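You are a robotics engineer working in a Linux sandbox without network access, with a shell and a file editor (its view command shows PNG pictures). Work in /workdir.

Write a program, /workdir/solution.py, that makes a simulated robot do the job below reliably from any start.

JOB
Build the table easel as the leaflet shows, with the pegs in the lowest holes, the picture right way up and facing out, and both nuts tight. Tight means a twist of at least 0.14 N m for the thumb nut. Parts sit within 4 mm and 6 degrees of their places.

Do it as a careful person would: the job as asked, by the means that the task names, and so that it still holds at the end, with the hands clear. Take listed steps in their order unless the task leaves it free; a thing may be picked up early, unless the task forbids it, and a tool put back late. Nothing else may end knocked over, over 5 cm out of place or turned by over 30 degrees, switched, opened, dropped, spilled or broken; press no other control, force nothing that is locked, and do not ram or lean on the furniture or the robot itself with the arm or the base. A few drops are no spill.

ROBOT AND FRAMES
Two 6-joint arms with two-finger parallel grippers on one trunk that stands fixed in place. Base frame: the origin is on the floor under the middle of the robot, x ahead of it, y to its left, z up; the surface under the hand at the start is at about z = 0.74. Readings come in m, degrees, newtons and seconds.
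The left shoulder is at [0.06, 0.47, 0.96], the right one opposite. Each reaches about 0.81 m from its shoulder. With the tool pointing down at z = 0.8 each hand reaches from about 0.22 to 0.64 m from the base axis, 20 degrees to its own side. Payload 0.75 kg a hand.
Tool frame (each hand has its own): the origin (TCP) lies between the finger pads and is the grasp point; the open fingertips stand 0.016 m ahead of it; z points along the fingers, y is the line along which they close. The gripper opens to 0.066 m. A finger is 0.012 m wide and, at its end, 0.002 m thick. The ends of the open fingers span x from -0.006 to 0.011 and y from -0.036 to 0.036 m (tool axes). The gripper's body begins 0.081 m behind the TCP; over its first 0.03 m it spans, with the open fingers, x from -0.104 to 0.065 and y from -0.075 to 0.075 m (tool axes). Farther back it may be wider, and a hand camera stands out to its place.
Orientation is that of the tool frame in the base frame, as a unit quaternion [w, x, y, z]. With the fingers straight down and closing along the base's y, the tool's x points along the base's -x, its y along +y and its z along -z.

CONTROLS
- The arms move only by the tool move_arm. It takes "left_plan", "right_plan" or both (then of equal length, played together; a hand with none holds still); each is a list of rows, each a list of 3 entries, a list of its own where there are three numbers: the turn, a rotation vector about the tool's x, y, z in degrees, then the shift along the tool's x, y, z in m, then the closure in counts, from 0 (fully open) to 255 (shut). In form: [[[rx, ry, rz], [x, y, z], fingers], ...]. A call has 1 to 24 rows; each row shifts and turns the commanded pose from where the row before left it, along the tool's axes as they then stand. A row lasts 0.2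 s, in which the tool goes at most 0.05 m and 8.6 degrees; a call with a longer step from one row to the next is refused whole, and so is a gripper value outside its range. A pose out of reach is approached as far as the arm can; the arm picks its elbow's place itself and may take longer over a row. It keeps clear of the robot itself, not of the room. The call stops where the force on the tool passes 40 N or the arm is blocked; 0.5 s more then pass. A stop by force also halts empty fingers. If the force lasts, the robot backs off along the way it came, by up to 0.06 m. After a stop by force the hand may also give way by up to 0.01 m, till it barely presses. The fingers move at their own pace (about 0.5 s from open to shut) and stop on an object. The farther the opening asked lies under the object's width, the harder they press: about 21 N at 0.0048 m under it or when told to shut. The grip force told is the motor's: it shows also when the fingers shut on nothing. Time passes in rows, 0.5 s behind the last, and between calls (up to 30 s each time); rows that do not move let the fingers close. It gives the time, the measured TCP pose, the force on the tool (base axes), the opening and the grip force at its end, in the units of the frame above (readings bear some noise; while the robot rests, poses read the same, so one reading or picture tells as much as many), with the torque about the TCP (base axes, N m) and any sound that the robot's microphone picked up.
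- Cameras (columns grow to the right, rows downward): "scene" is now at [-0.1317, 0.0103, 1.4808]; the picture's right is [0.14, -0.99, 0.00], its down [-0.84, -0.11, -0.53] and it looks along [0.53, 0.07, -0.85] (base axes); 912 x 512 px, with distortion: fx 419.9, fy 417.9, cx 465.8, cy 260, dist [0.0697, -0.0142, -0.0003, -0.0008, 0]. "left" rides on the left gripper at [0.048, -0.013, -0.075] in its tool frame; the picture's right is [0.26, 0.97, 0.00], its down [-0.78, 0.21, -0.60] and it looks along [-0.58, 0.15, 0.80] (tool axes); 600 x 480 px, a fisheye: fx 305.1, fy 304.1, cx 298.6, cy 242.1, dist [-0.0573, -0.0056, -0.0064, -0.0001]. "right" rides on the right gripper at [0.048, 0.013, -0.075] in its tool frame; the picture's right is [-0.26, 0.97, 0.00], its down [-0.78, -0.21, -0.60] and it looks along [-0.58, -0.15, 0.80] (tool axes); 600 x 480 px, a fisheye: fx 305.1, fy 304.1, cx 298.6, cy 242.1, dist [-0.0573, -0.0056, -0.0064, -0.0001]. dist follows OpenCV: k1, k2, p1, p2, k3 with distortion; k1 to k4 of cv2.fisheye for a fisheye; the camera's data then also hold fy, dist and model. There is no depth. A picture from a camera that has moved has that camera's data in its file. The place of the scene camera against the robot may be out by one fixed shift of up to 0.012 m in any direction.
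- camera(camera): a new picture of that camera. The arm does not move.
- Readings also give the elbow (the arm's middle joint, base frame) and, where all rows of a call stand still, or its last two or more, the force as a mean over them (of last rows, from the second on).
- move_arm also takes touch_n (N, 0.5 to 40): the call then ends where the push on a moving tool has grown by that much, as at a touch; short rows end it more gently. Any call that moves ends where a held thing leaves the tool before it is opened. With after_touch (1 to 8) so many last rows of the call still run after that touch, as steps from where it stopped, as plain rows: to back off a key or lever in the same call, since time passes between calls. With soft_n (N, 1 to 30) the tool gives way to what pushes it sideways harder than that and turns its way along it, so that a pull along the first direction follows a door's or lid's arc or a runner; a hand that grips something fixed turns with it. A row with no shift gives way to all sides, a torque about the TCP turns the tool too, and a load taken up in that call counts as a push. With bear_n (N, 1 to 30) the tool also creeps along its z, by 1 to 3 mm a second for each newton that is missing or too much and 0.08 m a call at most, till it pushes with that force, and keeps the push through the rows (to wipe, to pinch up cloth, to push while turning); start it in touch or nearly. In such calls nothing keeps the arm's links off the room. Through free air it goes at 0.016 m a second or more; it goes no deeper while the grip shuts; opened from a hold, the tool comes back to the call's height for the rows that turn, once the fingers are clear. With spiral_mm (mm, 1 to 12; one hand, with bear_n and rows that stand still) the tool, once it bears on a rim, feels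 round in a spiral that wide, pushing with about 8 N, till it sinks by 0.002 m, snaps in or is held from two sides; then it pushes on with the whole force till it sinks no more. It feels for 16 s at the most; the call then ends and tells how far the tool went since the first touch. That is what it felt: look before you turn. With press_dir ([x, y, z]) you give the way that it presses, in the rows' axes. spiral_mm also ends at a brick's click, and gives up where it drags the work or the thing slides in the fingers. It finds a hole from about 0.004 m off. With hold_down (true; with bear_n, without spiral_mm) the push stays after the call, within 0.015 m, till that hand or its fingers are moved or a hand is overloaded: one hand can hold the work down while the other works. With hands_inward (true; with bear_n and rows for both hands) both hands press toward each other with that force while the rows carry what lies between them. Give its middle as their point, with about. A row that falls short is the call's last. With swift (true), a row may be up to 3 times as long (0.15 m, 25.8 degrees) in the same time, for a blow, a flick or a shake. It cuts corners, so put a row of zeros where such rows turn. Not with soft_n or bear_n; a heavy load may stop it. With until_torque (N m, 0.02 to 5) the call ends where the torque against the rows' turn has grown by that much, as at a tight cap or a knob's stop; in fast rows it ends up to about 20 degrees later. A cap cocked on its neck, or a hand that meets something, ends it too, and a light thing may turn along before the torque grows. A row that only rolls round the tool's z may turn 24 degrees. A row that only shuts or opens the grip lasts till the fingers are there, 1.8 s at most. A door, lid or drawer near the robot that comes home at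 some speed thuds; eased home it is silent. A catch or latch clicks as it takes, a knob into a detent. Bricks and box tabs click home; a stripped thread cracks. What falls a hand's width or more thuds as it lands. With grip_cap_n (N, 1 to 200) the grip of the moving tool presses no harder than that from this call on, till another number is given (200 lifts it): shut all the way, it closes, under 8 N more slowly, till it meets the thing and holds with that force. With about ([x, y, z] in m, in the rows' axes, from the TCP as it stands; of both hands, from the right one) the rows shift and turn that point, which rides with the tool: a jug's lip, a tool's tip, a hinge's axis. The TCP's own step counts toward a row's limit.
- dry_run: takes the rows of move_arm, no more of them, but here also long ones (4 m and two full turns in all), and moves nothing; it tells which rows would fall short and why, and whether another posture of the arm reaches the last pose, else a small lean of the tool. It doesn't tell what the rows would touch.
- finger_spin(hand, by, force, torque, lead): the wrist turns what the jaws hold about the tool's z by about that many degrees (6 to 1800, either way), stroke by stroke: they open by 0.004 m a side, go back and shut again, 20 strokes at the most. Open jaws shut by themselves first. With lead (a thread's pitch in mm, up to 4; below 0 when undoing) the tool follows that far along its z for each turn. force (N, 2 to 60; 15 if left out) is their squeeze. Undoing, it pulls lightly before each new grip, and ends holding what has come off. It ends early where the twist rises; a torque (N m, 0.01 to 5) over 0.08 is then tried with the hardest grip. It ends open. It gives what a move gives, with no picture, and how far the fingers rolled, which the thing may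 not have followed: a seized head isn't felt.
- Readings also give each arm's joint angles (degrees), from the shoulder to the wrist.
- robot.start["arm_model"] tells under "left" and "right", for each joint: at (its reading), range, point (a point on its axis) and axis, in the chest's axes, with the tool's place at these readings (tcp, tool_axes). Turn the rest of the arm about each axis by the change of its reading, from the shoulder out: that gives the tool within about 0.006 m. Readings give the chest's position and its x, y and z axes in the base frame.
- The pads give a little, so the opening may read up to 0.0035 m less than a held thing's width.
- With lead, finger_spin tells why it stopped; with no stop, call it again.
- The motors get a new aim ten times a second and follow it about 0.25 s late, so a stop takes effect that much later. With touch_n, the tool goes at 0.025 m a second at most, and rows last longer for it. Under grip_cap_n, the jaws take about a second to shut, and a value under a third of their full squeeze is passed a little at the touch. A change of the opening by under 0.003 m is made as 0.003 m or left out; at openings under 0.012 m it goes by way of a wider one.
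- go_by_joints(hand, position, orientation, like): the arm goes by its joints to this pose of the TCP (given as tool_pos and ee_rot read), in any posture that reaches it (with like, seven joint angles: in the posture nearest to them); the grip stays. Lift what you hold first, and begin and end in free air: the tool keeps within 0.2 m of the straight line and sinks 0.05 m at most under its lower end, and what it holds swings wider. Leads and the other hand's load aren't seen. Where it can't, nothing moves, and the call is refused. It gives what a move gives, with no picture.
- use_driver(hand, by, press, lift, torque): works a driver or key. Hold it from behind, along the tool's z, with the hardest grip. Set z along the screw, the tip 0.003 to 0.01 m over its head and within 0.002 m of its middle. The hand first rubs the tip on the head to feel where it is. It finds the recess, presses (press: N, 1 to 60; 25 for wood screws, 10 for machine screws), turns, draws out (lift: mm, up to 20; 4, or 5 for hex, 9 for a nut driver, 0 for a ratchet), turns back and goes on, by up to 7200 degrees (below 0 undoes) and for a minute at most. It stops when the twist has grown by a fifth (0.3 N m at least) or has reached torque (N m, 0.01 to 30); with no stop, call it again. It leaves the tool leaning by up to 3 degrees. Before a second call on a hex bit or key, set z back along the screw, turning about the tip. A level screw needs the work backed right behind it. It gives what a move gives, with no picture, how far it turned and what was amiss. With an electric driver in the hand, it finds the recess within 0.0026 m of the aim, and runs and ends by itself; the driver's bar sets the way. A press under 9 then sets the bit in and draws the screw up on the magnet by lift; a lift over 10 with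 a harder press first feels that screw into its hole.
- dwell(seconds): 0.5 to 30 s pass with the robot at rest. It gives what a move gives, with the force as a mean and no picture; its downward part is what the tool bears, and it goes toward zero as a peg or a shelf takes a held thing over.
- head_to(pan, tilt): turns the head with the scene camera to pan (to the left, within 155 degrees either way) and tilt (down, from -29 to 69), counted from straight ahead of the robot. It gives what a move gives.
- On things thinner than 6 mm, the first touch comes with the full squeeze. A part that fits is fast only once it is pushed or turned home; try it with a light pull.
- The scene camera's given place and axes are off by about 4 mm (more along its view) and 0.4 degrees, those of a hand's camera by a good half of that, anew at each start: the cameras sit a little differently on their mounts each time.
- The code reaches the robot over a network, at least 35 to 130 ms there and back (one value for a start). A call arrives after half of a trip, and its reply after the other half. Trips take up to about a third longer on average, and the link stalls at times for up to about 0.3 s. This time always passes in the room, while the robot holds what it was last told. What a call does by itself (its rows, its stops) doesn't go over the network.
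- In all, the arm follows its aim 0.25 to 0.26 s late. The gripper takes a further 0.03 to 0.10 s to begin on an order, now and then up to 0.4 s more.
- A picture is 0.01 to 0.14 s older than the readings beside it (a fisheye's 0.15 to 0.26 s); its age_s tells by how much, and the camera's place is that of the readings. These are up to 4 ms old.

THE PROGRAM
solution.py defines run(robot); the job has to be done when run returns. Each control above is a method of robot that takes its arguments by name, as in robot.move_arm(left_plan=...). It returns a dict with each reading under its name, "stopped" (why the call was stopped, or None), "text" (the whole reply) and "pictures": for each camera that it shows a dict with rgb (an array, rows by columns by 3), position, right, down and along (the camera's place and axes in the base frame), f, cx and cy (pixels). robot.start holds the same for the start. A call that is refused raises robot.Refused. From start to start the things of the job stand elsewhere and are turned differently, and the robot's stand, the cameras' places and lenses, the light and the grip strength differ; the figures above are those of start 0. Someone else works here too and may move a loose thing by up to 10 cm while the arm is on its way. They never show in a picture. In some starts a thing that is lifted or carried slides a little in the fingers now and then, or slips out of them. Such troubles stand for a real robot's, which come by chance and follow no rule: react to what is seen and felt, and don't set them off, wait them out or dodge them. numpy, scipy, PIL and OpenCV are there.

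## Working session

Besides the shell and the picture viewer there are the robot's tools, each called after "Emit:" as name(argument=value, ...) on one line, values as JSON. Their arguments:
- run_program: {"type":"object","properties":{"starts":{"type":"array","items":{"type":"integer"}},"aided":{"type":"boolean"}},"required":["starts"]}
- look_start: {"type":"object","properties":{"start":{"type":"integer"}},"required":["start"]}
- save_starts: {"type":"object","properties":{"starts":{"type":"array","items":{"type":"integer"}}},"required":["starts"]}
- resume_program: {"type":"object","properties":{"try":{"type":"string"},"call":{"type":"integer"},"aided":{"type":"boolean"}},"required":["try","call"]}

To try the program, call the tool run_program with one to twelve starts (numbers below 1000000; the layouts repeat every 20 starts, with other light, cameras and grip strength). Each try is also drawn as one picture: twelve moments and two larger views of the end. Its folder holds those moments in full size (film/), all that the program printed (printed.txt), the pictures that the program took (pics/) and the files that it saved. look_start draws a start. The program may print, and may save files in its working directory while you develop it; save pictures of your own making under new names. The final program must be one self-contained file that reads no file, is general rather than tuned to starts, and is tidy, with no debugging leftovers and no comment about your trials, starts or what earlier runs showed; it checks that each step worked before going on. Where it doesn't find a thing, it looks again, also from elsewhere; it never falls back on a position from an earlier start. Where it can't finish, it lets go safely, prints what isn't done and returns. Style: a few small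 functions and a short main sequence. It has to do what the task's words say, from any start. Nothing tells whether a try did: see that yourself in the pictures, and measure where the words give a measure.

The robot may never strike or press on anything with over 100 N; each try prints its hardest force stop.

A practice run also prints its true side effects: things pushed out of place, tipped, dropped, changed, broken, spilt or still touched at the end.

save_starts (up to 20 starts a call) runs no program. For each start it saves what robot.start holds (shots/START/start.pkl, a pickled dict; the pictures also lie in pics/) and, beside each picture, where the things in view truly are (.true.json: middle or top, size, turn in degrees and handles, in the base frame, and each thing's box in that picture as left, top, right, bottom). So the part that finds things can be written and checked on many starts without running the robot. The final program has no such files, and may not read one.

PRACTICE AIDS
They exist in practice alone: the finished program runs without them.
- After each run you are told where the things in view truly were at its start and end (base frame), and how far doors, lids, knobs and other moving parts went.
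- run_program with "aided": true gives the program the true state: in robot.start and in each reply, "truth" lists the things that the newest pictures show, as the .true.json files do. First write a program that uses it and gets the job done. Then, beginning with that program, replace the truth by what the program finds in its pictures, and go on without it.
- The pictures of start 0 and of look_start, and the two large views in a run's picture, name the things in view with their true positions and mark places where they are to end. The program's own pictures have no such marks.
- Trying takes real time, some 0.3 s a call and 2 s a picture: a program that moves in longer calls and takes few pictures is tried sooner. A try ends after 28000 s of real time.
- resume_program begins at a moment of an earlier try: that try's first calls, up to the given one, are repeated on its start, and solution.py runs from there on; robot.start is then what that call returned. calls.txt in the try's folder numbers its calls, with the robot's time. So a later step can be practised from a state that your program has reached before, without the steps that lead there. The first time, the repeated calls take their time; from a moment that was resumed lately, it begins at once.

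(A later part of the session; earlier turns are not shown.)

```bash
cd /workdir; cat src/b_shapes.py; cat src/c_see.py
```

```text
# ---------------------------------------------------------------- shapes

def box(x, y, z):
    return np.array(list(product(x, y, z)), float)


def ring(radius, z, n=24):
    angle = (np.arange(n) + 0.5) * 2 * np.pi / n
    return np.c_[radius * np.cos(angle), radius * np.sin(angle), np.full(n, z)]


def drum(radius, z0, z1, n=24):
    return np.vstack([ring(radius, z0, n), ring(radius, z1, n)])


def square(side, z):
    return ring(side / 2 ** 0.5, z, 4)


def pair(points, y=60):
    return [points + Y * y, points - Y * y]


class Shape:
    """Convex solids and the outlines of their holes, sampled along the edges. Of a black shape only the contour shows."""

    def __init__(self, solids, holes=(), spacing=3.0, black=False):
        self.pieces, self.solids, self.black, edges = solids, [], black, []
        for corners in solids:
            hull = ConvexHull(corners)
            self.solids.append(np.unique(hull.equations.round(4), axis=0))
            for f, g in ((f, g) for f, row in enumerate(hull.neighbors) for g in row if g > f):
                ends = corners[np.intersect1d(hull.simplices[f], hull.simplices[g])]
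                if hull.equations[f, :3] @ hull.equations[g, :3] < 0.999:
                    edges.append((*ends, *hull.equations[[f, g], :3], 0))
        for rim in holes:
            normal = unit(np.cross(rim[1] - rim[0], rim[2] - rim[1]))
            edges += [(a, b, normal, normal, 1) for a, b in zip(rim, np.roll(rim, 1, 0))]
        samples = []
        for a, b, left, right, hole in edges:
            n = max(1, round(norm(b - a) * (1 + hole) / spacing))
            samples += [(a + (b - a) * (k + 0.5) / n, unit(b - a), left, right, X * hole) for k in range(n)]
        self.points, self.along, self.left, self.right, hole = np.array(samples).transpose(1, 0, 2)
        self.hole = hole[:, 0] > 0
        self.rounded = ((self.left * self.right).sum(1) > 0.8) & ~self.hole | black
        self.bare = sum((self.points @ s[:, :3].T + s[:, 3]).max(1) < 0.2 for s in self.solids) == 1
        self.corners = np.vstack(solids)
        self.probes = np.vstack([self.points[::2], self.corners])
        self.middle = (self.corners.min(0) + self.corners.max(0)) / 2

    def outline(self, eye):
        """Which samples lie on an edge that faces the eye."""
        sight = unit(eye - self.points)
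        a, b = (sight * self.left).sum(1), (sight * self.right).sum(1)
        return self.bare & np.where(self.rounded, a * b < 0, np.maximum(a, b) > 0.02 + 0.23 * self.hole)


def finger(side, levels):
    """A piece of a finger from its cross sections (z, x range, y range)."""
    return np.vstack([box(x, np.multiply(y, side), [z]) for z, x, y in levels])


BEAM = pose((16.3, 0, 51.4), Y * 8)
MORTISE_DEPTH, PEG_HOLE, SHOULDER, STUD_TIP = 37.1, 66.8, 250.4, 272.0
BASE = Shape(pair(box((-115, 115), (-10, 10), (0, 29.3)), 100.2)
             + [box((-110, -50), (-90.2, 90.2), (2, 20.7)), box((85.6, 110), (-90.2, 90.2), (4.5, 23.4)),
                at(BEAM, box((-20, 20), (-90.2, 90.2), (-45.5, 0)))],
             [ring(23.4, 20.7) - X * 80] + [at(BEAM, rim) for rim in pair(square(16.9, 0))])
UPRIGHT = Shape([np.vstack([square(16, 0), square(16, 238.4), square(9.6, SHOULDER)]), drum(2.9, SHOULDER, STUD_TIP, 12)],
                [at(pose(Z * (PEG_HOLE + 25 * k), Y * face), ring(3.2, 8, 12)) for k in range(3) for face in (90, -90)])
PEG = Shape([np.vstack([drum(7.2, 0, 18), drum(8, 0.8, 17.2)]), np.vstack([drum(2.95, -24.2, 0, 12), ring(2.15, -25, 12)])],
            spacing=2, black=True)
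LEDGE = Shape([box((-36.8, 16.2), (-105, 105), (0, 16)), box((-36.8, -30.4), (-105, 105), (16, 25))],
              pair(square(17.5, 16)) + pair(square(17.5, 0)[::-1]))
CLAMP = Shape([box((-33, 16), (-85, 85), (0, 13.5)), box((-33, -27), (-85, 85), (-6.5, 0))],
              pair(square(17.5, 13.5)) + pair(square(17.5, 0)[::-1]))
RAIL = Shape([box((-11, 11), (-80, 80), (0, 12))], pair(ring(4.2, 12, 12)) + pair(ring(4.2, 0, 12)[::-1]))
CANVAS = Shape([box((-7.5, 7.5), (-89, 89), (0, 127))])
NUT = Shape([drum(13.9, 5, 15), drum(8.1, 0, 5)], [ring(3.25, 15, 12), ring(3.25, 0, 12)[::-1]], spacing=2)
POT = Shape([np.vstack([ring(21.1, 0), ring(23.3, 46)])])
BOARD = Shape([box((-160, 160), (-400, 400), (-9, 0)), box((37, 53), (265, 365), (0.5, 40))]
              + [box((x - 6, x + 6), (145, 235), (0.5, 12)) for x in (60, -80)]
              + [box((x - 3.8, x + 3.8), (-325, -205), (0.5, 14)) for x in (112.3, 137.7)]
              + [rest - Y * 265 for rest in pair(box((45.7, 74.3), (-6, 6), (0.5, 9)), 35)], spacing=5)
TIP, KNUCKLE = (16.4, (-1.4, 9.1), (0, 0.6)), (-38, (-20.2, 19.7), (5.1, 25.3))
FINGERS = [Shape([finger(side, [TIP, KNUCKLE])]) for side in (1, -1)]
KNUCKLES = [Shape([finger(side, [KNUCKLE, (-46, (-24, 27), (5, 28)), (-60, (-26, 29), (6, 28))]),
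                   finger(side, [(-60, (-18, 20), (5.5, 26)), (-74, (-18, 20), (5.5, 26))])], spacing=8) for side in (1, -1)]
PALM = Shape([box((-24, 27), (-76, 76), (-106, -74)), drum(38, -232, -106, 8),
              np.vstack([box([-90], (-28, 28), [-91]), box([-108], (-28, 28), (-108, -125)),
                         box((-75, -25), (-28, 28), [-142]), box([-25], (-28, 28), [-106])])], spacing=10)
STALK = Shape([box((27, 64), (-11, 11), (-94, -68))], spacing=8)
UPPER_ARM = Shape([box((-30, 60), (-30, 30), (0, 320))], spacing=20)
FOREARM = Shape([box((-28, 28), (-32, 32), (0, 300))], spacing=15)


# ---------------------------------------------------------------- estimation

BLURS = (6, 3.5, 2, 1.2)


class Frame:
    """A pose relative to a parent. All frames share one vector of errors and its covariance."""
    every, error, cov = [], np.zeros(0), np.zeros((0, 0))

    def __init__(self, parent, nominal, sigma=0, shape=None):
        self.slot, self.shape = slice(len(Frame.error), len(Frame.error) + 6), shape
        Frame.every.append(self)
        Frame.error, Frame.cov = np.pad(Frame.error, (0, 6)), np.pad(Frame.cov, (0, 6))
        self.put(parent, nominal, sigma)

    def put(self, parent, nominal, sigma):
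        self.parent, self.nominal = parent, nominal
        self.forget(0, sigma)

    def lay(self, parent, nominal, sigma):
        """The same, with sigma along the parent's axes and about the shape's middle."""
        self.put(parent, nominal, 0)
        back, middle = nominal[:3, :3].T, self.shape.middle
        root = np.block([[back, np.cross(middle, back.T).T * RAD], [np.zeros((3, 3)), back]]) * sigma
        Frame.cov[self.slot, self.slot] = root @ root.T

    def rebase(self):
        """Takes the present estimate as the nominal pose."""
        self.nominal = self.nominal @ self.offset
        Frame.error[self.slot] = 0

    def forget(self, kept, sigma=0):
        """Keeps only this share of what is known about the frame's error."""
        kept = np.ones(6) * kept
        Frame.error[self.slot] *= kept
        Frame.cov[self.slot] *= kept[:, None]
        Frame.cov[:, self.slot] *= kept
        self.loosen(np.sqrt(1 - kept ** 2) * sigma)

    def loosen(self, sigma):
        Frame.cov[self.slot, self.slot] += np.diag(np.ones(6) * np.square(sigma))

    @property
    def offset(self):
        return pose(*Frame.error[self.slot].reshape(2, 3))

    @property
    def T(self):
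        return (self.parent.T if self.parent else np.eye(4)) @ self.nominal @ self.offset

    def lever(self):
        """The frame's shift (at the world's origin) and spin for a unit of each error."""
        lever = self.parent.lever() if self.parent else np.zeros((6, len(Frame.error)))
        R, origin = self.T[:3, :3], self.T[:3, 3]
        lever[:, self.slot] = np.block([[R, np.cross(origin, R.T).T * RAD], [np.zeros((3, 3)), R]])
        return lever


def planes(placed):
    """The faces of (shape, pose) pairs in the world, and where each solid's faces begin."""
    solids = [faces @ inv(T) for shape, T in placed for faces in shape.solids]
    return np.vstack(solids).astype(np.float32), np.cumsum([0] + [len(s) for s in solids[:-1]])


def hidden(points, eye, faces, starts):
    """Which points have a solid between them and the eye."""
    a = (faces @ np.r_[eye, 1] + 0.4)[:, None].astype(np.float32)
    b = faces[:, :3] @ points.T.astype(np.float32) + faces[:, 3:] + 0.4
    crossing = a / (a - b + 1e-9)
    enter = np.maximum.reduceat(np.where(a > 0, np.where(b < 0, crossing, 2), 0), starts)
    leave = np.minimum.reduceat(np.where((a <= 0) & (b > 0), crossing, 1), starts)
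    return (enter < leave).any(0)


def camera_pose(picture):
    return aimed(np.multiply(picture["position"], 1000), picture["along"], picture["down"])


class View:
    """A picture, with the camera that took it and the robot's links that may block it."""

    def __init__(self, picture, eye, blockers):
        self.picture, self.eye, self.blockers, self.fixed = picture, eye, blockers, None
        self.size = np.array(picture["rgb"].shape[1::-1])

    @cached_property
    def image(self):
        return cv2.GaussianBlur((self.picture["rgb"].astype(np.float32) / 255) ** 1.8, (0, 0), 0.7)

    @cached_property
    def ridges(self):
        """For each blur and each of eight directions, how much stronger the edges are than around them."""
        gx, gy = (cv2.Sobel(self.image ** 0.6, -1, *order) / 8 for order in ((1, 0), (0, 1)))
        xx, xy, yy = (np.einsum("ijk,ijk->ij", a, b) for a, b in ((gx, gx), (gx, gy), (gy, gy)))
        angles, maps = np.arange(8, dtype=np.float32) * np.pi / 8, {}
        rises = [np.sqrt(abs(xx * c * c + 2 * xy * c * s + yy * s * s)) for c, s in zip(np.cos(angles), np.sin(angles))]
        for blur in BLURS:
            smooth = [cv2.GaussianBlur(250 * rise / (rise + 0.03), (0, 0), blur) for rise in rises]
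            maps[blur] = np.stack([(m - cv2.blur(m, (int(5 * blur) * 2 + 1,) * 2)).clip(-127, 127).astype(np.int8) for m in smooth])
        return maps

    def fix(self):
        """Keeps the view usable after the arms have moved."""
        self.fixed = self.eye.T, [(link.shape, link.T) for link in self.blockers]
        return self

    @property
    def T(self):
        return self.fixed[0] if self.fixed else self.eye.T

    def project(self, points):
        p, (x, y, z) = self.picture, np.moveaxis(at(inv(self.T), points), -1, 0)
        d, r = p["dist"], np.hypot(x, y) + 1e-9
        angle = np.minimum(np.arctan2(r, z), 1.3)
        if p.get("model") == "fisheye":
            scale = angle * np.polyval([*d[::-1], 1], angle ** 2) / r
        else:
            scale = np.tan(angle) * np.polyval([d[4], d[1], d[0], 1], np.tan(angle) ** 2) / r
        return np.stack([p["f"] * x * scale + p["cx"], p["fy"] * y * scale + p["cy"]], -1)

    def shows(self, points, others):
        """Which points are in the picture and not hidden by the robot or the other (shape, pose) pairs."""
        pixels, T = self.project(points), self.T
        ok = ((pixels > 4) & (pixels < self.size - 5)).all(1) & (unit(points - T[:3, 3]) @ T[:3, 2] > 0.55)
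        links = self.fixed[1] if self.fixed else [(link.shape, link.T) for link in self.blockers]
        ok[ok] = ~hidden(points[ok], T[:3, 3], *planes(links + others))
        return ok

    def edges(self, bodies, scene):
        """For each body in view, the indices of its visible edge samples. A black one does not show before the robot."""
        others, found = [(body.shape, body.T) for body in scene], {}
        facing = [np.flatnonzero(body.shape.outline(at(inv(body.T), self.T[:3, 3]))) for body in bodies]
        shown = self.shows(np.vstack([at(b.T, b.shape.points[k]) for b, k in zip(bodies, facing)]), others)
        for body, k, ok in zip(bodies, facing, np.split(shown, np.cumsum([len(k) for k in facing]))):
            if body.shape.black:
                ok &= self.shows(1.6 * at(body.T, body.shape.points[k]) - 0.6 * self.T[:3, 3], [])
            if ok.sum() > 4:
                found[body] = k[ok]
        return found

    def predict(self, body, k):
        """Pixels of edge samples, the edges' normals, and how the pixels move with the errors."""
        T = body.T
        points = at(T, body.shape.points[k])
        pixels = self.project(points)
        slope = np.stack([self.project(points + 0.01 * axis) - pixels for axis in (X, Y, Z)], 2) * 100
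        normals = unit(np.einsum("nij,nj->ni", slope, body.shape.along[k] @ T[:3, :3].T))[:, ::-1] * (1, -1)
        lever = body.lever() - (0 if self.fixed else self.eye.lever())
        return pixels, normals, np.concatenate([slope, np.cross(points[:, None], slope) * RAD], 2), lever

    def nearest_edges(self, pixels, normals, reach):
        """How far along each normal the nearest edge lies, and how clear it is (0 to 1)."""
        across, colours = np.arange(-reach - 1.5, reach + 2)[:, None] * normals[:, None], 0
        for aside in (-1.2, 0, 1.2):
            spots = ((pixels + aside * normals[:, ::-1] * (1, -1))[:, None] + across).astype(np.float32)
            colours = colours + cv2.remap(self.image, spots, None, cv2.INTER_LINEAR, borderMode=cv2.BORDER_REPLICATE) / 3
        rise = norm(np.diff(colours, axis=1), axis=2)
        a, b, c = rise[:, :-2], rise[:, 1:-1], rise[:, 2:]
        offset = np.arange(-reach, reach + 1) + np.clip(0.5 * (a - c) / np.minimum(a - 2 * b + c, -1e-6), -0.5, 0.5)
        contrast = b / (colours[:, 1:-2] + colours[:, 2:-1] + 0.01).mean(2) ** 0.45
        clear = np.where((b >= a) & (b > c) & (contrast > 0.013), contrast / (contrast + 0.045), 0)
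        best = np.arange(len(pixels)), (clear * np.exp(-(offset / reach) ** 2)).argmax(1)
        return offset[best], clear[best]

    def edge_strength(self, pixels, normals, ridges):
        """How much the edges across these normals stand out at these pixels."""
        direction = np.rint(np.arctan2(normals[..., 1], normals[..., 0]) / np.pi * 8).astype(int) % 8
        u, v = (np.rint(pixels[..., k].clip(0, self.size[k] - 1)).astype(np.int16) for k in (0, 1))
        return ridges[direction, v, u]

    @cached_property
    def unblocked(self):
        """Ones, but for the pixels of the camera's own fingers."""
        weights = np.ones(self.size[::-1], np.float32)
        for shape, T in self.fixed[1]:
            if shape in FINGERS + KNUCKLES and norm((T - self.T)[:3, 3]) < 150:
                hull = cv2.convexHull(np.int32(self.project(at(T, shape.probes))))
                cv2.polylines(cv2.fillConvexPoly(weights, hull, 0), [hull], True, 0, 14)
        return weights

    @cached_property
    def ink(self):
        """Which pixels are dark and, unlike shadows on wood, colourless."""
        shades = np.log(self.image + 0.004)
        red, green, blue = np.moveaxis(shades - np.median(shades[140:-140, 200:-200], (0, 1)), 2, 0)
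        return (abs(green + 2) < 1.4) * (abs(blue - red - 0.8) < 0.5) * self.unblocked

    def novelty(self, scene):
        """Weights for the pixels that are low along the edges of the known things."""
        weights = np.ones(self.size[::-1], np.float32)
        for body, k in self.edges(scene, scene).items():
            for u, v in self.project(at(body.T, body.shape.points[k])):
                cv2.circle(weights, (round(u), round(v)), 4, 0.5, -1)
        return weights * self.unblocked


def search(views, bodies, scene):
    """Sets the errors to the random draw that best lays the bodies' edges on those in the pictures."""
    prior, basis = Frame.error.copy(), None
    for blur in BLURS + BLURS[-1:]:
        samples = []
        for view in views:
            found = view.edges(bodies, scene)
            share = 350 / len(views) / max(1, sum(map(len, found.values())))
            for body, k in found.items():
                pixels, normals, slope, lever = view.predict(body, rng.permutation(k)[:int(len(k) * share) + 1])
                samples.append((view, pixels, normals, slope @ lever))
        if not samples:
            return
        if basis is None:
            variance, axes = np.linalg.eigh(Frame.cov)
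            root, motion = axes * np.sqrt(variance.clip(0)), np.vstack([s[3] for s in samples])
            _, spread, axes = np.linalg.svd(np.vstack(motion @ root) / len(motion) ** 0.5, full_matrices=False)
            if spread[0] < 1.2:
                return
            basis, spread = root @ axes[spread > 0.4].T, spread[spread > 0.4]
            draws, best = np.zeros((1, len(spread))), 0
        if blur > 2 and blur > spread[0]:
            continue
        jitter = 1.1 if len(draws) == 1 else np.minimum(0.4, 1.3 * blur / spread) * rng.uniform(0.2, 1, (2000, 1))
        noise = rng.normal(size=(8000 if len(draws) == 1 else 2000, len(spread))) * jitter
        draws = np.vstack([draws, draws[rng.integers(len(draws), size=len(noise))] + noise])
        steps = (draws - best).astype(np.float32)
        score = sum(view.edge_strength(np.float32(pixels) + np.tensordot(steps, np.float32(motion @ basis), (1, 2)),
                                       normals, view.ridges[blur]).sum(1) for view, pixels, normals, motion in samples)
        draws = draws[np.argsort(0.004 * score.max() * (draws ** 2).sum(1) - score)[:20]]
        best = draws[0]
        Frame.error = prior + basis @ best


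def fit(views, bodies, scene):
    """Updates all frames from the pictures. Gives each body's share of matched edges and their number."""
    prior = Frame.error.copy()
    search(views, bodies, scene)
    reaches, rounds = [4, 3, 2, 2], 0
    while reaches:
        reach, rounds = reaches[0], rounds + 1
        info, pull, tally = 0 * Frame.cov, 0 * prior, {body: np.zeros(2) for body in bodies}
        for view in views:
            for body, k in view.edges(bodies, scene).items():
                pixels, normals, slope, lever = view.predict(body, k)
                miss, clear = view.nearest_edges(pixels, normals, reach)
                matched = (abs(miss) < reach / 2) & (clear > 0)
                tally[body] += matched.sum(), len(k)
                weight = clear / (1 + (3 * miss / reach) ** 2) * (matched.mean() > 0.3)
                weight *= min(1, 30 / (weight.sum() + 1e-9)) / (reach / 4) ** 2
                rows = np.einsum("ni,nij->nj", normals, slope)
                info += lever.T @ (rows.T * weight @ rows) @ lever
                pull += lever.T @ (rows.T @ (weight * miss))
        cov = np.linalg.solve(np.eye(len(prior)) + Frame.cov @ info, Frame.cov)
        step = prior + cov @ (pull + info @ (Frame.error - prior)) - Frame.error
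        Frame.error = Frame.error + step
        if step @ info @ step < 25 or rounds > 8:
            del reaches[0]
    Frame.cov = (cov + cov.T) / 2
    return {body: (hits / max(n, 1), n) for body, (hits, n) in tally.items()}


def refit(views, bodies, scene, doubts):
    """Fits bodies whose frames may have moved by these sigmas or, if that fits clearly better, by some times more.
    Gives their matched share; a poor match changes nothing."""
    start, results = (Frame.error.copy(), Frame.cov.copy()), []
    for scale in (1, 3, 8):
        Frame.error, Frame.cov = map(np.copy, start)
        for frame, sigma in doubts:
            frame.loosen(np.multiply(sigma, scale))
        prior = Frame.error.copy(), Frame.cov.copy()
        shares, counts = np.transpose(list(fit(views, bodies, scene).values()))
        share = (shares @ counts + 6) / (counts.sum() + 10)
        if scale == 1 or share > 0.68:
            results.append((share - 0.04 * scale ** 0.5, share, (Frame.error, Frame.cov) if share > 0.45 else prior))
        if share > 0.76 or not doubts:
            break
    _, share, (Frame.error, Frame.cov) = max(results, key=lambda result: result[0])
    return share
```

```bash
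cd /workdir; cat dev/z45.py dev/z46.py; cat src/k_main.py
```

```text
# bench builder: fixed views of seeks
from lib import *
CASES=[('030_start11',450,'ledge'),('030_start4',138,'up0'),('031_start22',262,'up1'),('031_start25',863,'nut0'),('031_start34',611,'clamp'),('032_start26',1276,'nut1'),
('034_start30',487,'canvas'),('037_start30',487,'canvas'),('038_start30',487,'canvas'),
('039_start41',94,'pot'),('039_start41',180,'up0'),('039_start42',146,'up0'),('039_start42',268,'up1'),('039_start43',178,'up0'),('039_start44',138,'up0'),('039_start45',125,'pot'),('039_start45',306,'up1'),
('039_start47',303,'up1'),('039_start50',136,'up0'),('039_start50',1299,'peg1'),('039_start50',1425,'ledge'),('039_start50',1564,'canvas'),('039_start52',102,'pot'),('039_start52',197,'up0'),('039_start52',320,'up1'),
('040_start43',453,'peg0'),('040_start43',490,'peg0'),('040_start50',734,'clamp'),('040_start50',770,'clamp'),('039_start52',423,'peg0'),('039_start52',759,'ledge'),('039_start52',914,'canvas'),('039_start52',986,'canvas')]
KIND={'up':'upright','le':'ledge','nu':'nut','cl':'bar','ca':'canvas','po':'pot','pe':'peg','ra':'rail'}
for run,k0,name in [x for x in CASES if len(sys.argv)<2 or sys.argv[1] in x[0]]:
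    d='/workdir/runs/'+run; P=pics(run); T=pickle.load(open(d+'/truth.pkl','rb')); out=[]
    for f in sorted(glob.glob(d+'/pre_*.pkl')):
        k=int(f[-8:-4])
        if k<k0: continue
        c=restore(open(f,'rb').read()); part={v:b for b,v in names(c).items()}[name]; arms,groups=c.extra
        if groups or part in c.scene or len(arms)>1:
            if out: break
            continue
        k+=1 if k+1 in P else 487 if False else 1
        if k not in P: print('no pic',run,k); break
        v=viewof(c,P[k]); fit([v],c.scene,c.scene); v.fix()
        out.append((P[k],dumps(v.fixed),zlib.compress(dumps((c,Frame.every,Frame.error,Frame.cov,k,None)),1)))
        if len(out)==1: centre=at(inv(c.board.T)@part.T,part.shape.middle); k1=k
        if len(out)==6: break
    if not out: print('none',run,name); continue
    tr=[t for call,_,cam,ts in T if k1-6<=call<=k for t in ts if t['name'].split()[-1]==KIND[name[:2]]]
    cs={tuple(at(inv(c.board.T),np.array(t['centre'])*1000).round().astype(int).tolist())+(t.get('tilt'),t.get('yaw')) for t in tr}
    print(run,name,len(out),centre.round(),cs)
    pickle.dump((run,name,out,centre,[np.array(t['centre'])*1000 for t in tr]),open('bench/%s_%s_%d.pkl'%(run.replace('start',''),name,k0),'wb'))
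# run locate on the bench: z46.py PATTERN [show]
from lib import *
import lib
log=lambda *a:0
ims=[]
for f in sorted(f for p in sys.argv[1].split(',') for f in glob.glob('bench/*%s*.pkl'%p)):
    run,name,out,centre,truth=pickle.load(open(f,'rb')); views=[]; res=[]; t0=time.process_time()
    for pic,fixed,state in out:
        c=restore(state); part={v:b for b,v in names(c).items()}[name]
        v=viewof(c,pic); v.fixed=loads(fixed); views.append(v)
        if len(views)<2: continue
        LAST=[]; lib.log=lambda *a:LAST.append(a)
        ok=locate(c,part,views[-3:],centre,140)
        sc=[a[2] for a in LAST if a[0]=='locate'][-1]
        m=at(part.T,part.shape.middle); e=min([t-m for t in truth],key=norm)
        if os.environ.get('V'): [print(*a) for a in LAST]
        res.append('%s %.2f %s'%('FOUND' if ok else '-',sc,e.round() if ok else ''))
        if ok:
            if len(sys.argv)>2:
                for v in views[-2:]:
                    im=overlay(v,[part],c.scene,1.5); im=cv2.resize(im,None,fx=.68,fy=.68,interpolation=cv2.INTER_AREA); cv2.putText(im,f[6:-4],(4,20),0,.7,(0,255,0),2); ims.append(im)
            break
    print(f[6:-4],'%.0fs'%((time.process_time()-t0)/len(res)),' | '.join(res),flush=True)
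if ims: cv2.imwrite('/workdir/v/a.png',grid(ims,3))


# ---------------------------------------------------------------- the job

NAMES = {POT: "the pot", UPRIGHT: "an upright", PEG: "a peg", LEDGE: "the ledge", CANVAS: "the canvas",
         CLAMP: "the clamp bar", RAIL: "the head rail", NUT: "a thumb nut"}


def clear_hands(cell):
    """Takes the empty hands away; a hand that has lost its part is empty, too."""
    for arm in cell.arms:
        if arm.held and arm.width < EMPTY:
            arm.held.put(cell.board, inv(cell.board.T) @ arm.held.T, 0)
            cell.scene.remove(arm.held)
            arm.held = None
        if not arm.held and cell.obstacles(arm).gap(arm.body(arm.q, arm.width)) < 10:
            with suppress(Trouble):
                withdraw(arm, max(12, 34 - arm.width) * (arm.width > EMPTY))
        arm.anchor()
    for arm in cell.arms:
        if not arm.held:
            with suppress(Trouble):
                cell.park(arm)


def start_afresh(cell):
    """After trouble: clears the hands and finds the easel anew."""
    clear_hands(cell)
    refit([cell.view()], [cell.base] + cell.easel, cell.scene, [(cell.base, (6, 6, 0, 0, 0, 2))])


def found_at(cell, part, parent, T):
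    """Whether a close look from two sides shows the part near this pose."""
    part.put(parent, inv(parent.T) @ T, 0)
    cell.scene = [other for other in cell.scene if other is not part] + [part]
    behold(cell, [[part]], at(T, part.shape.middle), 100)
    return cell.look(cell.arms, ([part], [(part, SHIFTED)]))[0] > (0.6 if part.shape.black else 0.68)


def relocate(cell, part, places, spread=0):
    """Finds a part at one of these (parent, pose) places or else somewhere near where it was last."""
    last = inv(cell.board.T) @ part.T
    if not any(found_at(cell, part, *place) for place in places):
        part.put(cell.board, last, 0)
        seek(cell, part, at(last, part.shape.middle) + rng.normal(size=3) * spread, 140)


def recover(cell, part, attempt):
    """Finds a part anew: in the hand, where it was last, in its seat, where it lay at first or nearby.
    Every other time a held part is put down."""
    start_afresh(cell)
    seat, arm = seats(cell)[part], cell.holder
    if arm:
        inspect(cell, part)
        cell.park(cell.other(arm))
        if attempt % 2:
            return
        put_down(cell, arm)
    places = [(part.parent, part.T)] * (part in cell.scene)
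    if norm(offset(cell, part)[:2, 3]) < 12:
        places.append((seat.bearer, seat.pose(6 * (part.shape is NUT))))
    if part in cell.homes and norm((inv(cell.board.T @ cell.homes[part]) @ part.T)[:3, 3]) < 60:
        places.append((cell.board, cell.board.T @ cell.homes[part]))
    relocate(cell, part, places, 15 * min(attempt - 1, 5))
    for other in cell.loose:
        if other is not part and Obstacles([(part.shape, part.T)]).gap([(other.shape, other.T)]) < 25:
            refit(cell.views, [other], cell.scene, [(other, SHIFTED)])


def review(cell):
    """Looks for the loose parts that seem to have been moved."""
    for part in cell.strays * (not cell.holder):
        log('stray',names(cell)[part],cell.matches.get(part))
        with suppress(Trouble):
            relocate(cell, part, [(cell.board, part.T)])


def install(cell, part):
    """Puts a part in its place, in several attempts if need be."""
    for attempt in range(12):
        try:
            if attempt or part not in cell.scene:
                recover(cell, part, attempt)
            review(cell)
            if not seated(cell, part):
                mount(cell, part)
            snap(cell,names(cell)[part])
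            if part.shape is NUT:
                tighten(cell, part)
            return
        except Trouble as trouble:
            print(f"Trouble with {NAMES[part.shape]}: {trouble}.")
            log('TROUBLE',trouble); snap(cell,'trouble')
    raise Trouble(f"{NAMES[part.shape]} could not be {'put on and tightened' if part.shape is NUT else 'put in'}")


@contextmanager
def recovering(cell, what):
    """Tells of trouble in a step that is not vital, and goes on."""
    try:
        yield
    except Trouble as trouble:
        print(f"Trouble with {what}: {trouble}.")
        log('TROUBLE',trouble); snap(cell,'trouble')
        start_afresh(cell)


def set_up(cell):
    """Finds the parts and brings the base within easy reach."""
    survey(cell)
    snap(cell,'survey')
    with recovering(cell, "the base"):
        draw_near(cell)


def true_up(cell):
    """Pushes back what has crept till it measures right."""
    for tolerance in (2.4, 2.7, 3, 3.4, 3.8):
        pushes = None
        with recovering(cell, "measuring"):
            pushes = misplaced(cell, tolerance)
        if pushes == []:
            return
        for push in pushes or []:
            with recovering(cell, NAMES[push[0].shape]):
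                shove(cell, *push)


def finish(cell):
    """Puts down what is still held, takes the hands away and tells what is not in its place."""
    for _ in range(3):
        clear_hands(cell)
        if not cell.holder:
            break
        with suppress(Trouble):
            put_down(cell, cell.holder)
    for part in seats(cell):
        T = offset(cell, part)
        if part not in cell.easel or abs(T[:3, 3]).max() > 4 or T[2, 2] < np.cos((12 if part.shape is PEG else 6) * RAD):
            print(f"Not done: {NAMES[part.shape]} is not in its place.")
    if meadow(cell, cell.views, cell.canvas.T) < 0.3:
        print("Not done: the picture does not show the right way up.")


def run(robot):
    Frame.error, Frame.cov = np.zeros(0), np.zeros((0, 0))
    cell = Cell(robot)
    try:
        set_up(cell)
        for part in seats(cell):
            install(cell, part)
            if part.shape is NUT:
                true_up(cell)
    except Trouble as trouble:
        print(f"Not done: {trouble}.")
    finish(cell)
```

```bash
cd /workdir; cat src/e_world.py src/g_plan.py
```

```text
# ---------------------------------------------------------------- the work place

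PLATFORM = Shape([box((-200, 182), (-700, 700), (600, 835))] + pair(drum(85, 836, 930, 8) + X * 60, 470), spacing=25)
SURROUNDINGS = Shape([box((-200, 600), (-900, 700), (-60, -9)), box((205, 315), (-255, -115), (-9, 18)),
                      box((-500, 600), (670, 800), (-9, 700)), box((480, 600), (-900, 700), (-9, 700)),
                      box((-100, 600), (-900, 700), (660, 700)),
                      np.vstack([box((-200, 110), (-900, -520), (-9, 10)), box((-200, 110), (-900, -590), [75])]),
                      np.vstack([box((180, 450), (-50, 520), [-9]), box((235, 450), (-50, 520), [265])])], spacing=25)
SNUG = (0.6, 0.6, 0.2, 0.2, 0.2, 0.3)


class Cell:
    """The robot and what it knows of the things before it."""

    def __init__(self, robot):
        self.robot, self.lenses = robot, robot.start["pictures"]
        self.left, self.right = self.arms = Arm(self, "left", 1), Arm(self, "right", -1)
        self.head = Frame(None, camera_pose(self.lenses["scene"]), (6, 6, 6, 0.35, 0.35, 0.35))
        self.platform = Frame(None, pose(), 0, PLATFORM)
        self.board = board = Frame(None, pose((420, 0, 749)), (70, 50, 1, 0, 0, 2), BOARD)
        self.base = Frame(board, pose(X * 30), SNUG, BASE)
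        self.stand = Frame(self.base, BEAM @ pose(-Z * MORTISE_DEPTH))
        self.uprights = [Frame(board, pose((125, y, 20), -Y * 90), 0.3, UPRIGHT) for y in (165, 215)]
        self.pegs = [Frame(board, pose((35.5, y, 27.8), -Y * 94), (0.4, 0.4, 0.6, 1, 1.5, 0), PEG) for y in (287, 343)]
        self.clamp = Frame(board, pose((-3.5, -265, 9.5)), SNUG, CLAMP)
        self.canvas = Frame(board, pose((125, -265, 0)), SNUG, CANVAS)
        self.scene = [board, self.base, self.clamp, self.canvas] + self.uprights + self.pegs
        self.ledge, self.rail, self.pot, *self.nuts = [
            Frame(board, pose((x, y, 0)), 0, shape)
            for shape, x, y in [(LEDGE, -100, -265), (RAIL, 60, -265), (POT, 0, 340)] + [(NUT, -50, 340)] * 2]
        self.homes, self.matches, self.taken_from, self.views = {}, {}, [], []

    def note(self, reply):
        for arm in self.arms:
            arm.read(reply)
        return reply

    @property
    def easel(self):
        return [part for part in self.scene if part.parent in (self.base, self.stand, *self.uprights)]

    @property
    def holder(self):
        return next((arm for arm in self.arms if arm.held), None)

    @property
    def brink(self):
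        """The least x at which a thing that falls stays on the table."""
        return self.board.T[0, 3] - 120

    @property
    def loose(self):
        return [part for part in self.scene if part.parent is self.board and part is not self.base]

    @property
    def strays(self):
        """The loose parts whose edges have lately not been where they should be."""
        return [part for part, (hits, count) in self.matches.items()
                if part in self.loose and not part.shape.black and hits < 0.38 * (count - 40)]

    def other(self, arm):
        return self.right if arm is self.left else self.left

    def obstacles(self, arm, *ignored, also=()):
        """What this arm has to keep clear of; with no arm, only the things."""
        things = self.scene + [self.platform] + (self.other(arm).bulk + [self.other(arm).stalk] if arm else [])
        return Obstacles([(t.shape, t.T) for t in things if t not in ignored] + [(SURROUNDINGS, self.board.T), *also])

    def view(self, arm=None):
        """A new picture from an arm's camera or from the head."""
        name = arm.name if arm else "scene"
        picture = self.robot.camera(camera=name)["pictures"][name]
        blockers = self.left.bulk + self.right.bulk + [a.stalk for a in self.arms if a is not arm] + [self.platform]
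        return View(picture, arm.eye if arm else self.head, blockers)

    def look(self, arms, *groups):
        """Takes pictures with these arms; fits these (bodies, doubts) in turn, then all the other things."""
        for arm in arms:
            arm.rest()
        views = [self.view(arm) for arm in arms]
        shares = [refit(views, bodies, self.scene, doubts) for bodies, doubts in groups]
        rest = [b for b in self.scene if not any(b in bodies for bodies, _ in groups)]
        others = fit(views, rest, self.scene) if rest else {}
        self.matches = {body: self.matches.get(body, 0) * (0.7 if count else 1) + np.multiply((share, 1), count)
                        for body, (share, count) in others.items()}
        self.views = [view.fix() for view in views]
        self.platform.nominal = pose(self.right.drift(aimed((250, -250, 790), -Z, X)))
        return shares

    def viewpoints(self, arm, point, distances, obstacles, margin, count, side=None):
        """Free postures from which the arm's camera has the point in the clear part of its picture, with their views."""
        seat, found = inv(arm.hand.T) @ arm.eye.T, []
        side, spread = (Z * 0.4 + unit(arm.mount[:3, 3] - point) * 0.7, 0.8) if side is None else (side, 0.15)
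        sight = inv(aimed(seat[:3, 3], (-0.33, -seat[1, 3] / 130, 0.94), Y))
        for _ in range(150 * count):
            back = unit(rng.normal(side, spread))
            q = arm.solve(aimed(point + back * rng.uniform(*distances), rng.normal(-back, 0.12), rng.normal(size=3)) @ sight)
            if back[2] > -0.1 and q is not None and slack(q) > 4 and obstacles.gap(arm.body(q, OPEN)) > margin:
                view = View(self.lenses[arm.name], None, None)
                view.fixed = arm.tool(q) @ seat, [p for p in arm.body(q, OPEN) if p[0] is not STALK] + [(b.shape, b.T) for b in self.other(arm).bulk]
                found.append((q, view))
                if len(found) == count:
                    break
        return found

    def park(self, arm):
        home = arm.posture(aimed((290, 490 * arm.side, 1010), (0.1, 0, -1), Y))
        if abs(arm.q - home).max() > 4:
            arm.travel(home)




# ---------------------------------------------------------------- planning

Grasp = namedtuple("Grasp", "T width cost hinge tip", defaults=[X, 0])
LIFT, HOPELESS = Z * 40, 1000
TIPS = (0, 8, -8, 15, -15, 23, -23, 30, -30, 38, -38, 46, -46)


def pinches(points, closing, toward, leans, width, reach, sides=(1, -1), cost=0):
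    """Grasps as tool poses in a part's frame. The fingertips pass the point by reach; the middle is best.
    The hinge is the edge that is pinched, in the tool's frame."""
    tools = [(aimed(point, at(turn(closing * lean), toward), closing * side) @ pose(Z * reach - PAD), abs(point[1]) / 30)
             for point, lean, side in product(points, leans, sides)]
    return [Grasp(T, width, cost + aside, np.cross(closing, toward) @ T[:3, :3]) for T, aside in tools]


def tipped(grasp, share=1):
    """The turn of a hand that cannot get at a part squarely."""
    return about_clasp(grasp.hinge * grasp.tip * share)


TILTS, SLANTS = np.r_[-75:76:15, -52, 52, -67, 67], (-30, 0, 30)
GRASPS = {
    BASE: pinches([at(BEAM, -Z * 12)], BEAM[:3, 0], -BEAM[:3, 2], range(-45, 46, 15), 40, 4),
    UPRIGHT: [g for closing, toward, side in ((Y, X, -1), (X, Y, 1))
              for g in pinches([Z * 100, Z * 135], closing, toward, range(-45, 46, 15), 16, 5, [side])],
    PEG: pinches([Z * 11], Y, -Z, np.arange(0, 91, 7.5), 16, 4) + pinches([-Z * 16], Y, Z, (0, 20, 40), 5.9, 4, cost=5),
    POT: pinches([Z * 34], Y, -Z, range(0, 61, 15), 45.5, 5) + pinches([Z * 30], Y, -Z, range(75, 121, 15), 45.5, 5, cost=2),
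    NUT: pinches([Z * 11], Y, -Z, range(0, 91, 6), 27.5, 4) + pinches([Z * 8], Y, Z, range(0, 61, 20), 27.5, 3, cost=5),
    LEDGE: pinches(box([-10.3], range(-90, 91, 15), [9]), X, -Z, TILTS, 53, 3)
    + pinches(box([-10.3], (-45, 0, 45), [10]), unit(X - Z * 0.12), -Z - X * 0.12, [0], 53, 3, cost=3)
    + pinches(box([-10.3], (-25, 25), [7]), X, Z, SLANTS, 53, 3, cost=8)
    + pinches(box([5], (-25, 25), [8]), Z, -X, SLANTS, 16, 4, cost=8),
    CLAMP: pinches(box([-8.5], range(-75, 76, 15), [7]), X, -Z, TILTS, 49, 3)
    + pinches(box([-8.5], (-25, 25), [6]), X, Z, SLANTS, 49, 3, cost=8)
    + pinches(box([5], (-25, 25), [6.75]), Z, -X, SLANTS, 13.5, 4, cost=8),
    RAIL: pinches(box([0], range(-70, 71, 14), [7]), X, -Z, TILTS, 22, 3) + pinches([Z * 6], Z, X, TILTS, 12, 4),
    CANVAS: pinches(box([0], (-80, -25, 0, 25, 80), [112]), X, -Z, TILTS, 15, 4)
    + [g for points, toward in ((box([0], [-76], (22, 63, 105)), Y), (box([0], [76], (22, 63, 105)), -Y),
                                (box([0], range(-70, 71, 35), [13]), Z), (box([0], range(-70, 71, 35), [114]), -Z))
       for g in pinches(points, X, toward, (-25, 0, 25), 15, 4, cost=8)],
}
ROUND = [turn(Z * angle) for angle in range(0, 360, 15)]
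ALIKE = {PEG: ROUND, POT: ROUND, NUT: ROUND, UPRIGHT: ROUND[::12], RAIL: ROUND[::12],
         LEDGE: ROUND[:1], CLAMP: ROUND[:1], CANVAS: ROUND[:1], BASE: ROUND[:1]}


def best_turn(arm, obstacles, shape, grasp, T, way, least=1.5):
    """The cost of a grasp at a part that is at T and moves by way, and the cheapest of the part's symmetries.
    The open jaws need the least room; under 1.5 mm it costs dearly."""
    options, best = [], (np.inf, None)
    for S in ALIKE[shape]:
        first = T @ S @ grasp.T @ tipped(grasp)
        if arm.solve(first) is not None:
            lifted = [pose(way * share) @ first @ tipped(grasp, -share * (shape is CANVAS)) for share in (0.5, 1)]
            postures = [arm.solve(P) for P in [first, first @ pose(-Z * 35)] + lifted]
            if all(q is not None for q in postures):
                options.append((40 / (min(map(slack, postures)) + 1), S, postures))
    for cost, S, postures in sorted(options, key=lambda option: option[0]):
        worst = 0
        for q in postures:
            if cost + worst < best[0]:
                body = arm.body(q, grasp.width + 9 + abs(grasp.tip) / 5)
                bulk, jaws = obstacles.gap(body[:3]), obstacles.gap(body[3:])
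                cramp = 10 / jaws if jaws > 1.5 else 70 - 20 * jaws + 20 * rng.random()
                worst = max(worst, 50 / bulk + cramp if bulk > 3 and jaws > least else np.inf)
        if cost + worst < best[0]:
            best = cost + worst, S
    return best


def way_out(obstacles, part):
    """The straight move that frees a part: lengthwise if it sticks in or on something, else up."""
    axis = part.T[:3, 2]

    def gap(length):
        return obstacles.gap([(part.shape, pose(axis * length) @ part.T)])

    if part.shape is CANVAS and axis[2] < 0.9:
        return 2.5 * LIFT
    if gap(0) > -2 or (axis[2] < 0.9 and part.shape is not PEG):
        return LIFT
    return axis * next((length for length in range(32, 240, 8) if gap(length) > 5 or part.shape is PEG), 32)


def meeting(obstacles, shape, giving, taking):
    """The cost of passing a part from one (arm, grasp) to another, and the pose in the air where that is done."""
    (giver, first), (taker, second) = giving, taking
    best, brink = (np.inf, None), giver.cell.brink
    hands = Obstacles(giver.grasper(first.T, first.width + 12) + giver.grasper(first.T @ pose(-Z * 20), first.width + 12))
    gap = min(hands.gap(taker.grasper(second.T @ pose(-Z * back), second.width + 16)) for back in (0, 20))
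    for _ in range(40 if gap > 7 else 0):
        wanted = [rng.normal((0.4, -0.8 * arm.side, -0.3), 0.35) for arm in (giver, taker)]
        spot, axes = rng.uniform((max(240, brink), -130, 880), (470, 130, 1130)), [first.T[:3, 2], rng.normal(second.T[:3, 2], 0.2)]
        T = aimed(spot, np.subtract(*wanted), np.add(*wanted)) @ inv(aimed(first.T[:3, 3], np.subtract(*axes), np.add(*axes)))
        postures = [(arm, arm.solve(T @ grasp.T @ pose(-Z * back))) for arm, grasp in ((giver, first), (taker, second)) for back in (0, 40)]
        if all(q is not None for _, q in postures):
            x, _, z = at(T, shape.middle)
            cost = 60 / (min(slack(q) for _, q in postures) + 1) + 20 / gap + max(0, brink - x) / 10 + (z - 900) / 100
            if cost < best[0] and all(obstacles.gap(arm.body(q, OPEN) + [(shape, T)]) > 25 for arm, q in postures):
                best = cost, T
    return best


def handovers(picks, places, shape, copies):
    """Chains of (arm, grasp) from a pick to a place, cheapest first: from hand to hand, or else there and back."""
    def priced(chains, count):
        options = [(sum(grasp.cost + 8 for _, grasp in legs) - 8 + rng.random(), legs) for legs in chains]
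        return sorted(options, key=lambda option: option[0])[:count]

    def turned(grasp):
        return [grasp._replace(T=S @ grasp.T) for S in ALIKE[shape]]

    def best(options, arm):
        return sorted((grasp for (user, _), grasp in options.items() if user is arm), key=lambda grasp: grasp.cost)

    once, twice, spares = [], [], [turned(grasp._replace(cost=grasp.cost + 5)) for grasp in GRASPS[shape]]
    for arm in dict.fromkeys(arm for arm, _ in picks):
        other, firsts, lasts = arm.cell.other(arm), best(picks, arm), best(places, arm)
        once += [[(arm, first), (other, last)] for first, place in product(firsts, best(places, other)) for last in turned(place)]
        twice += [[(arm, drawn(firsts[:8])), (other, drawn(drawn(spares))), (arm, drawn(turned(drawn(lasts[:8]))))]
                  for _ in range(800 * bool(lasts))]
    return sorted(priced(once * copies, 3000) + priced(twice, 800), key=lambda option: option[0])


def pick_options(cell, part, obstacles):
    """The grasps by which each arm can take a part up; if there is no good square one, tipped ones, too."""
    out, picks = way_out(obstacles, part), {}
    for tips in (TIPS[:1], TIPS[1:]):
        for arm, (k, grasp), tip in product(cell.arms, enumerate(GRASPS[part.shape]), tips):
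            if grasp.width * np.sin(abs(tip) * RAD) < 15:
                cost, S = best_turn(arm, obstacles, part.shape, grasp._replace(tip=tip), part.T, out, -3.5)
                cost += grasp.cost + abs(tip) / 3
                if cost < (picks[arm, k].cost if (arm, k) in picks else np.inf):
                    picks[arm, k] = grasp._replace(T=S @ grasp.T, cost=cost, tip=tip)
        if any(grasp.cost < 30 for grasp in picks.values()):
            break
    return picks


def plan(cell, part, goal, way):
    """How to get a part to its goal: the cost, a chain of (arm, grasp), and the poses where the part is passed on.
    A hopeless plan only picks the part up."""
    shape, obstacles, holder, places = part.shape, cell.obstacles(None, part), cell.holder, {}
    if holder:
        grasp = Grasp(inv(holder.load), holder.width, 0)
        cost, S = best_turn(holder, obstacles, shape, grasp, goal, way)
        if S is not None:
            return cost, [(holder, grasp)], []
    picks = {(holder, None): grasp} if holder else pick_options(cell, part, obstacles)
    for arm, (k, grasp) in product(cell.arms, enumerate(GRASPS[shape])):
        cost, S = best_turn(arm, obstacles, shape, grasp, goal, way)
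        if S is not None:
            places[arm, k] = grasp._replace(cost=cost + grasp.cost)
    plans = [(grasp.cost + places[key].cost, [(key[0], grasp)], []) for key, grasp in picks.items() if key in places]
    for tried, (cost, legs) in enumerate(handovers(picks, places, shape, 4 if holder else 1)):
        if plans and (tried > 300 or cost > min(option[0] for option in plans)):
            break
        spots = []
        for giving, taking in zip(legs, legs[1:]):
            extra, T = meeting(obstacles, shape, giving, taking) if cost < np.inf else (0, None)
            cost, spots = cost + extra, spots + [T]
        if cost < np.inf:
            plans.append((cost, legs, spots))
    if not holder:
        plans += [(HOPELESS + grasp.cost + 5 * rng.random(), [(arm, grasp)], []) for (arm, _), grasp in picks.items()]
    if not plans:
        raise Trouble("no grasp serves")
    return min(plans, key=lambda option: option[0])
```

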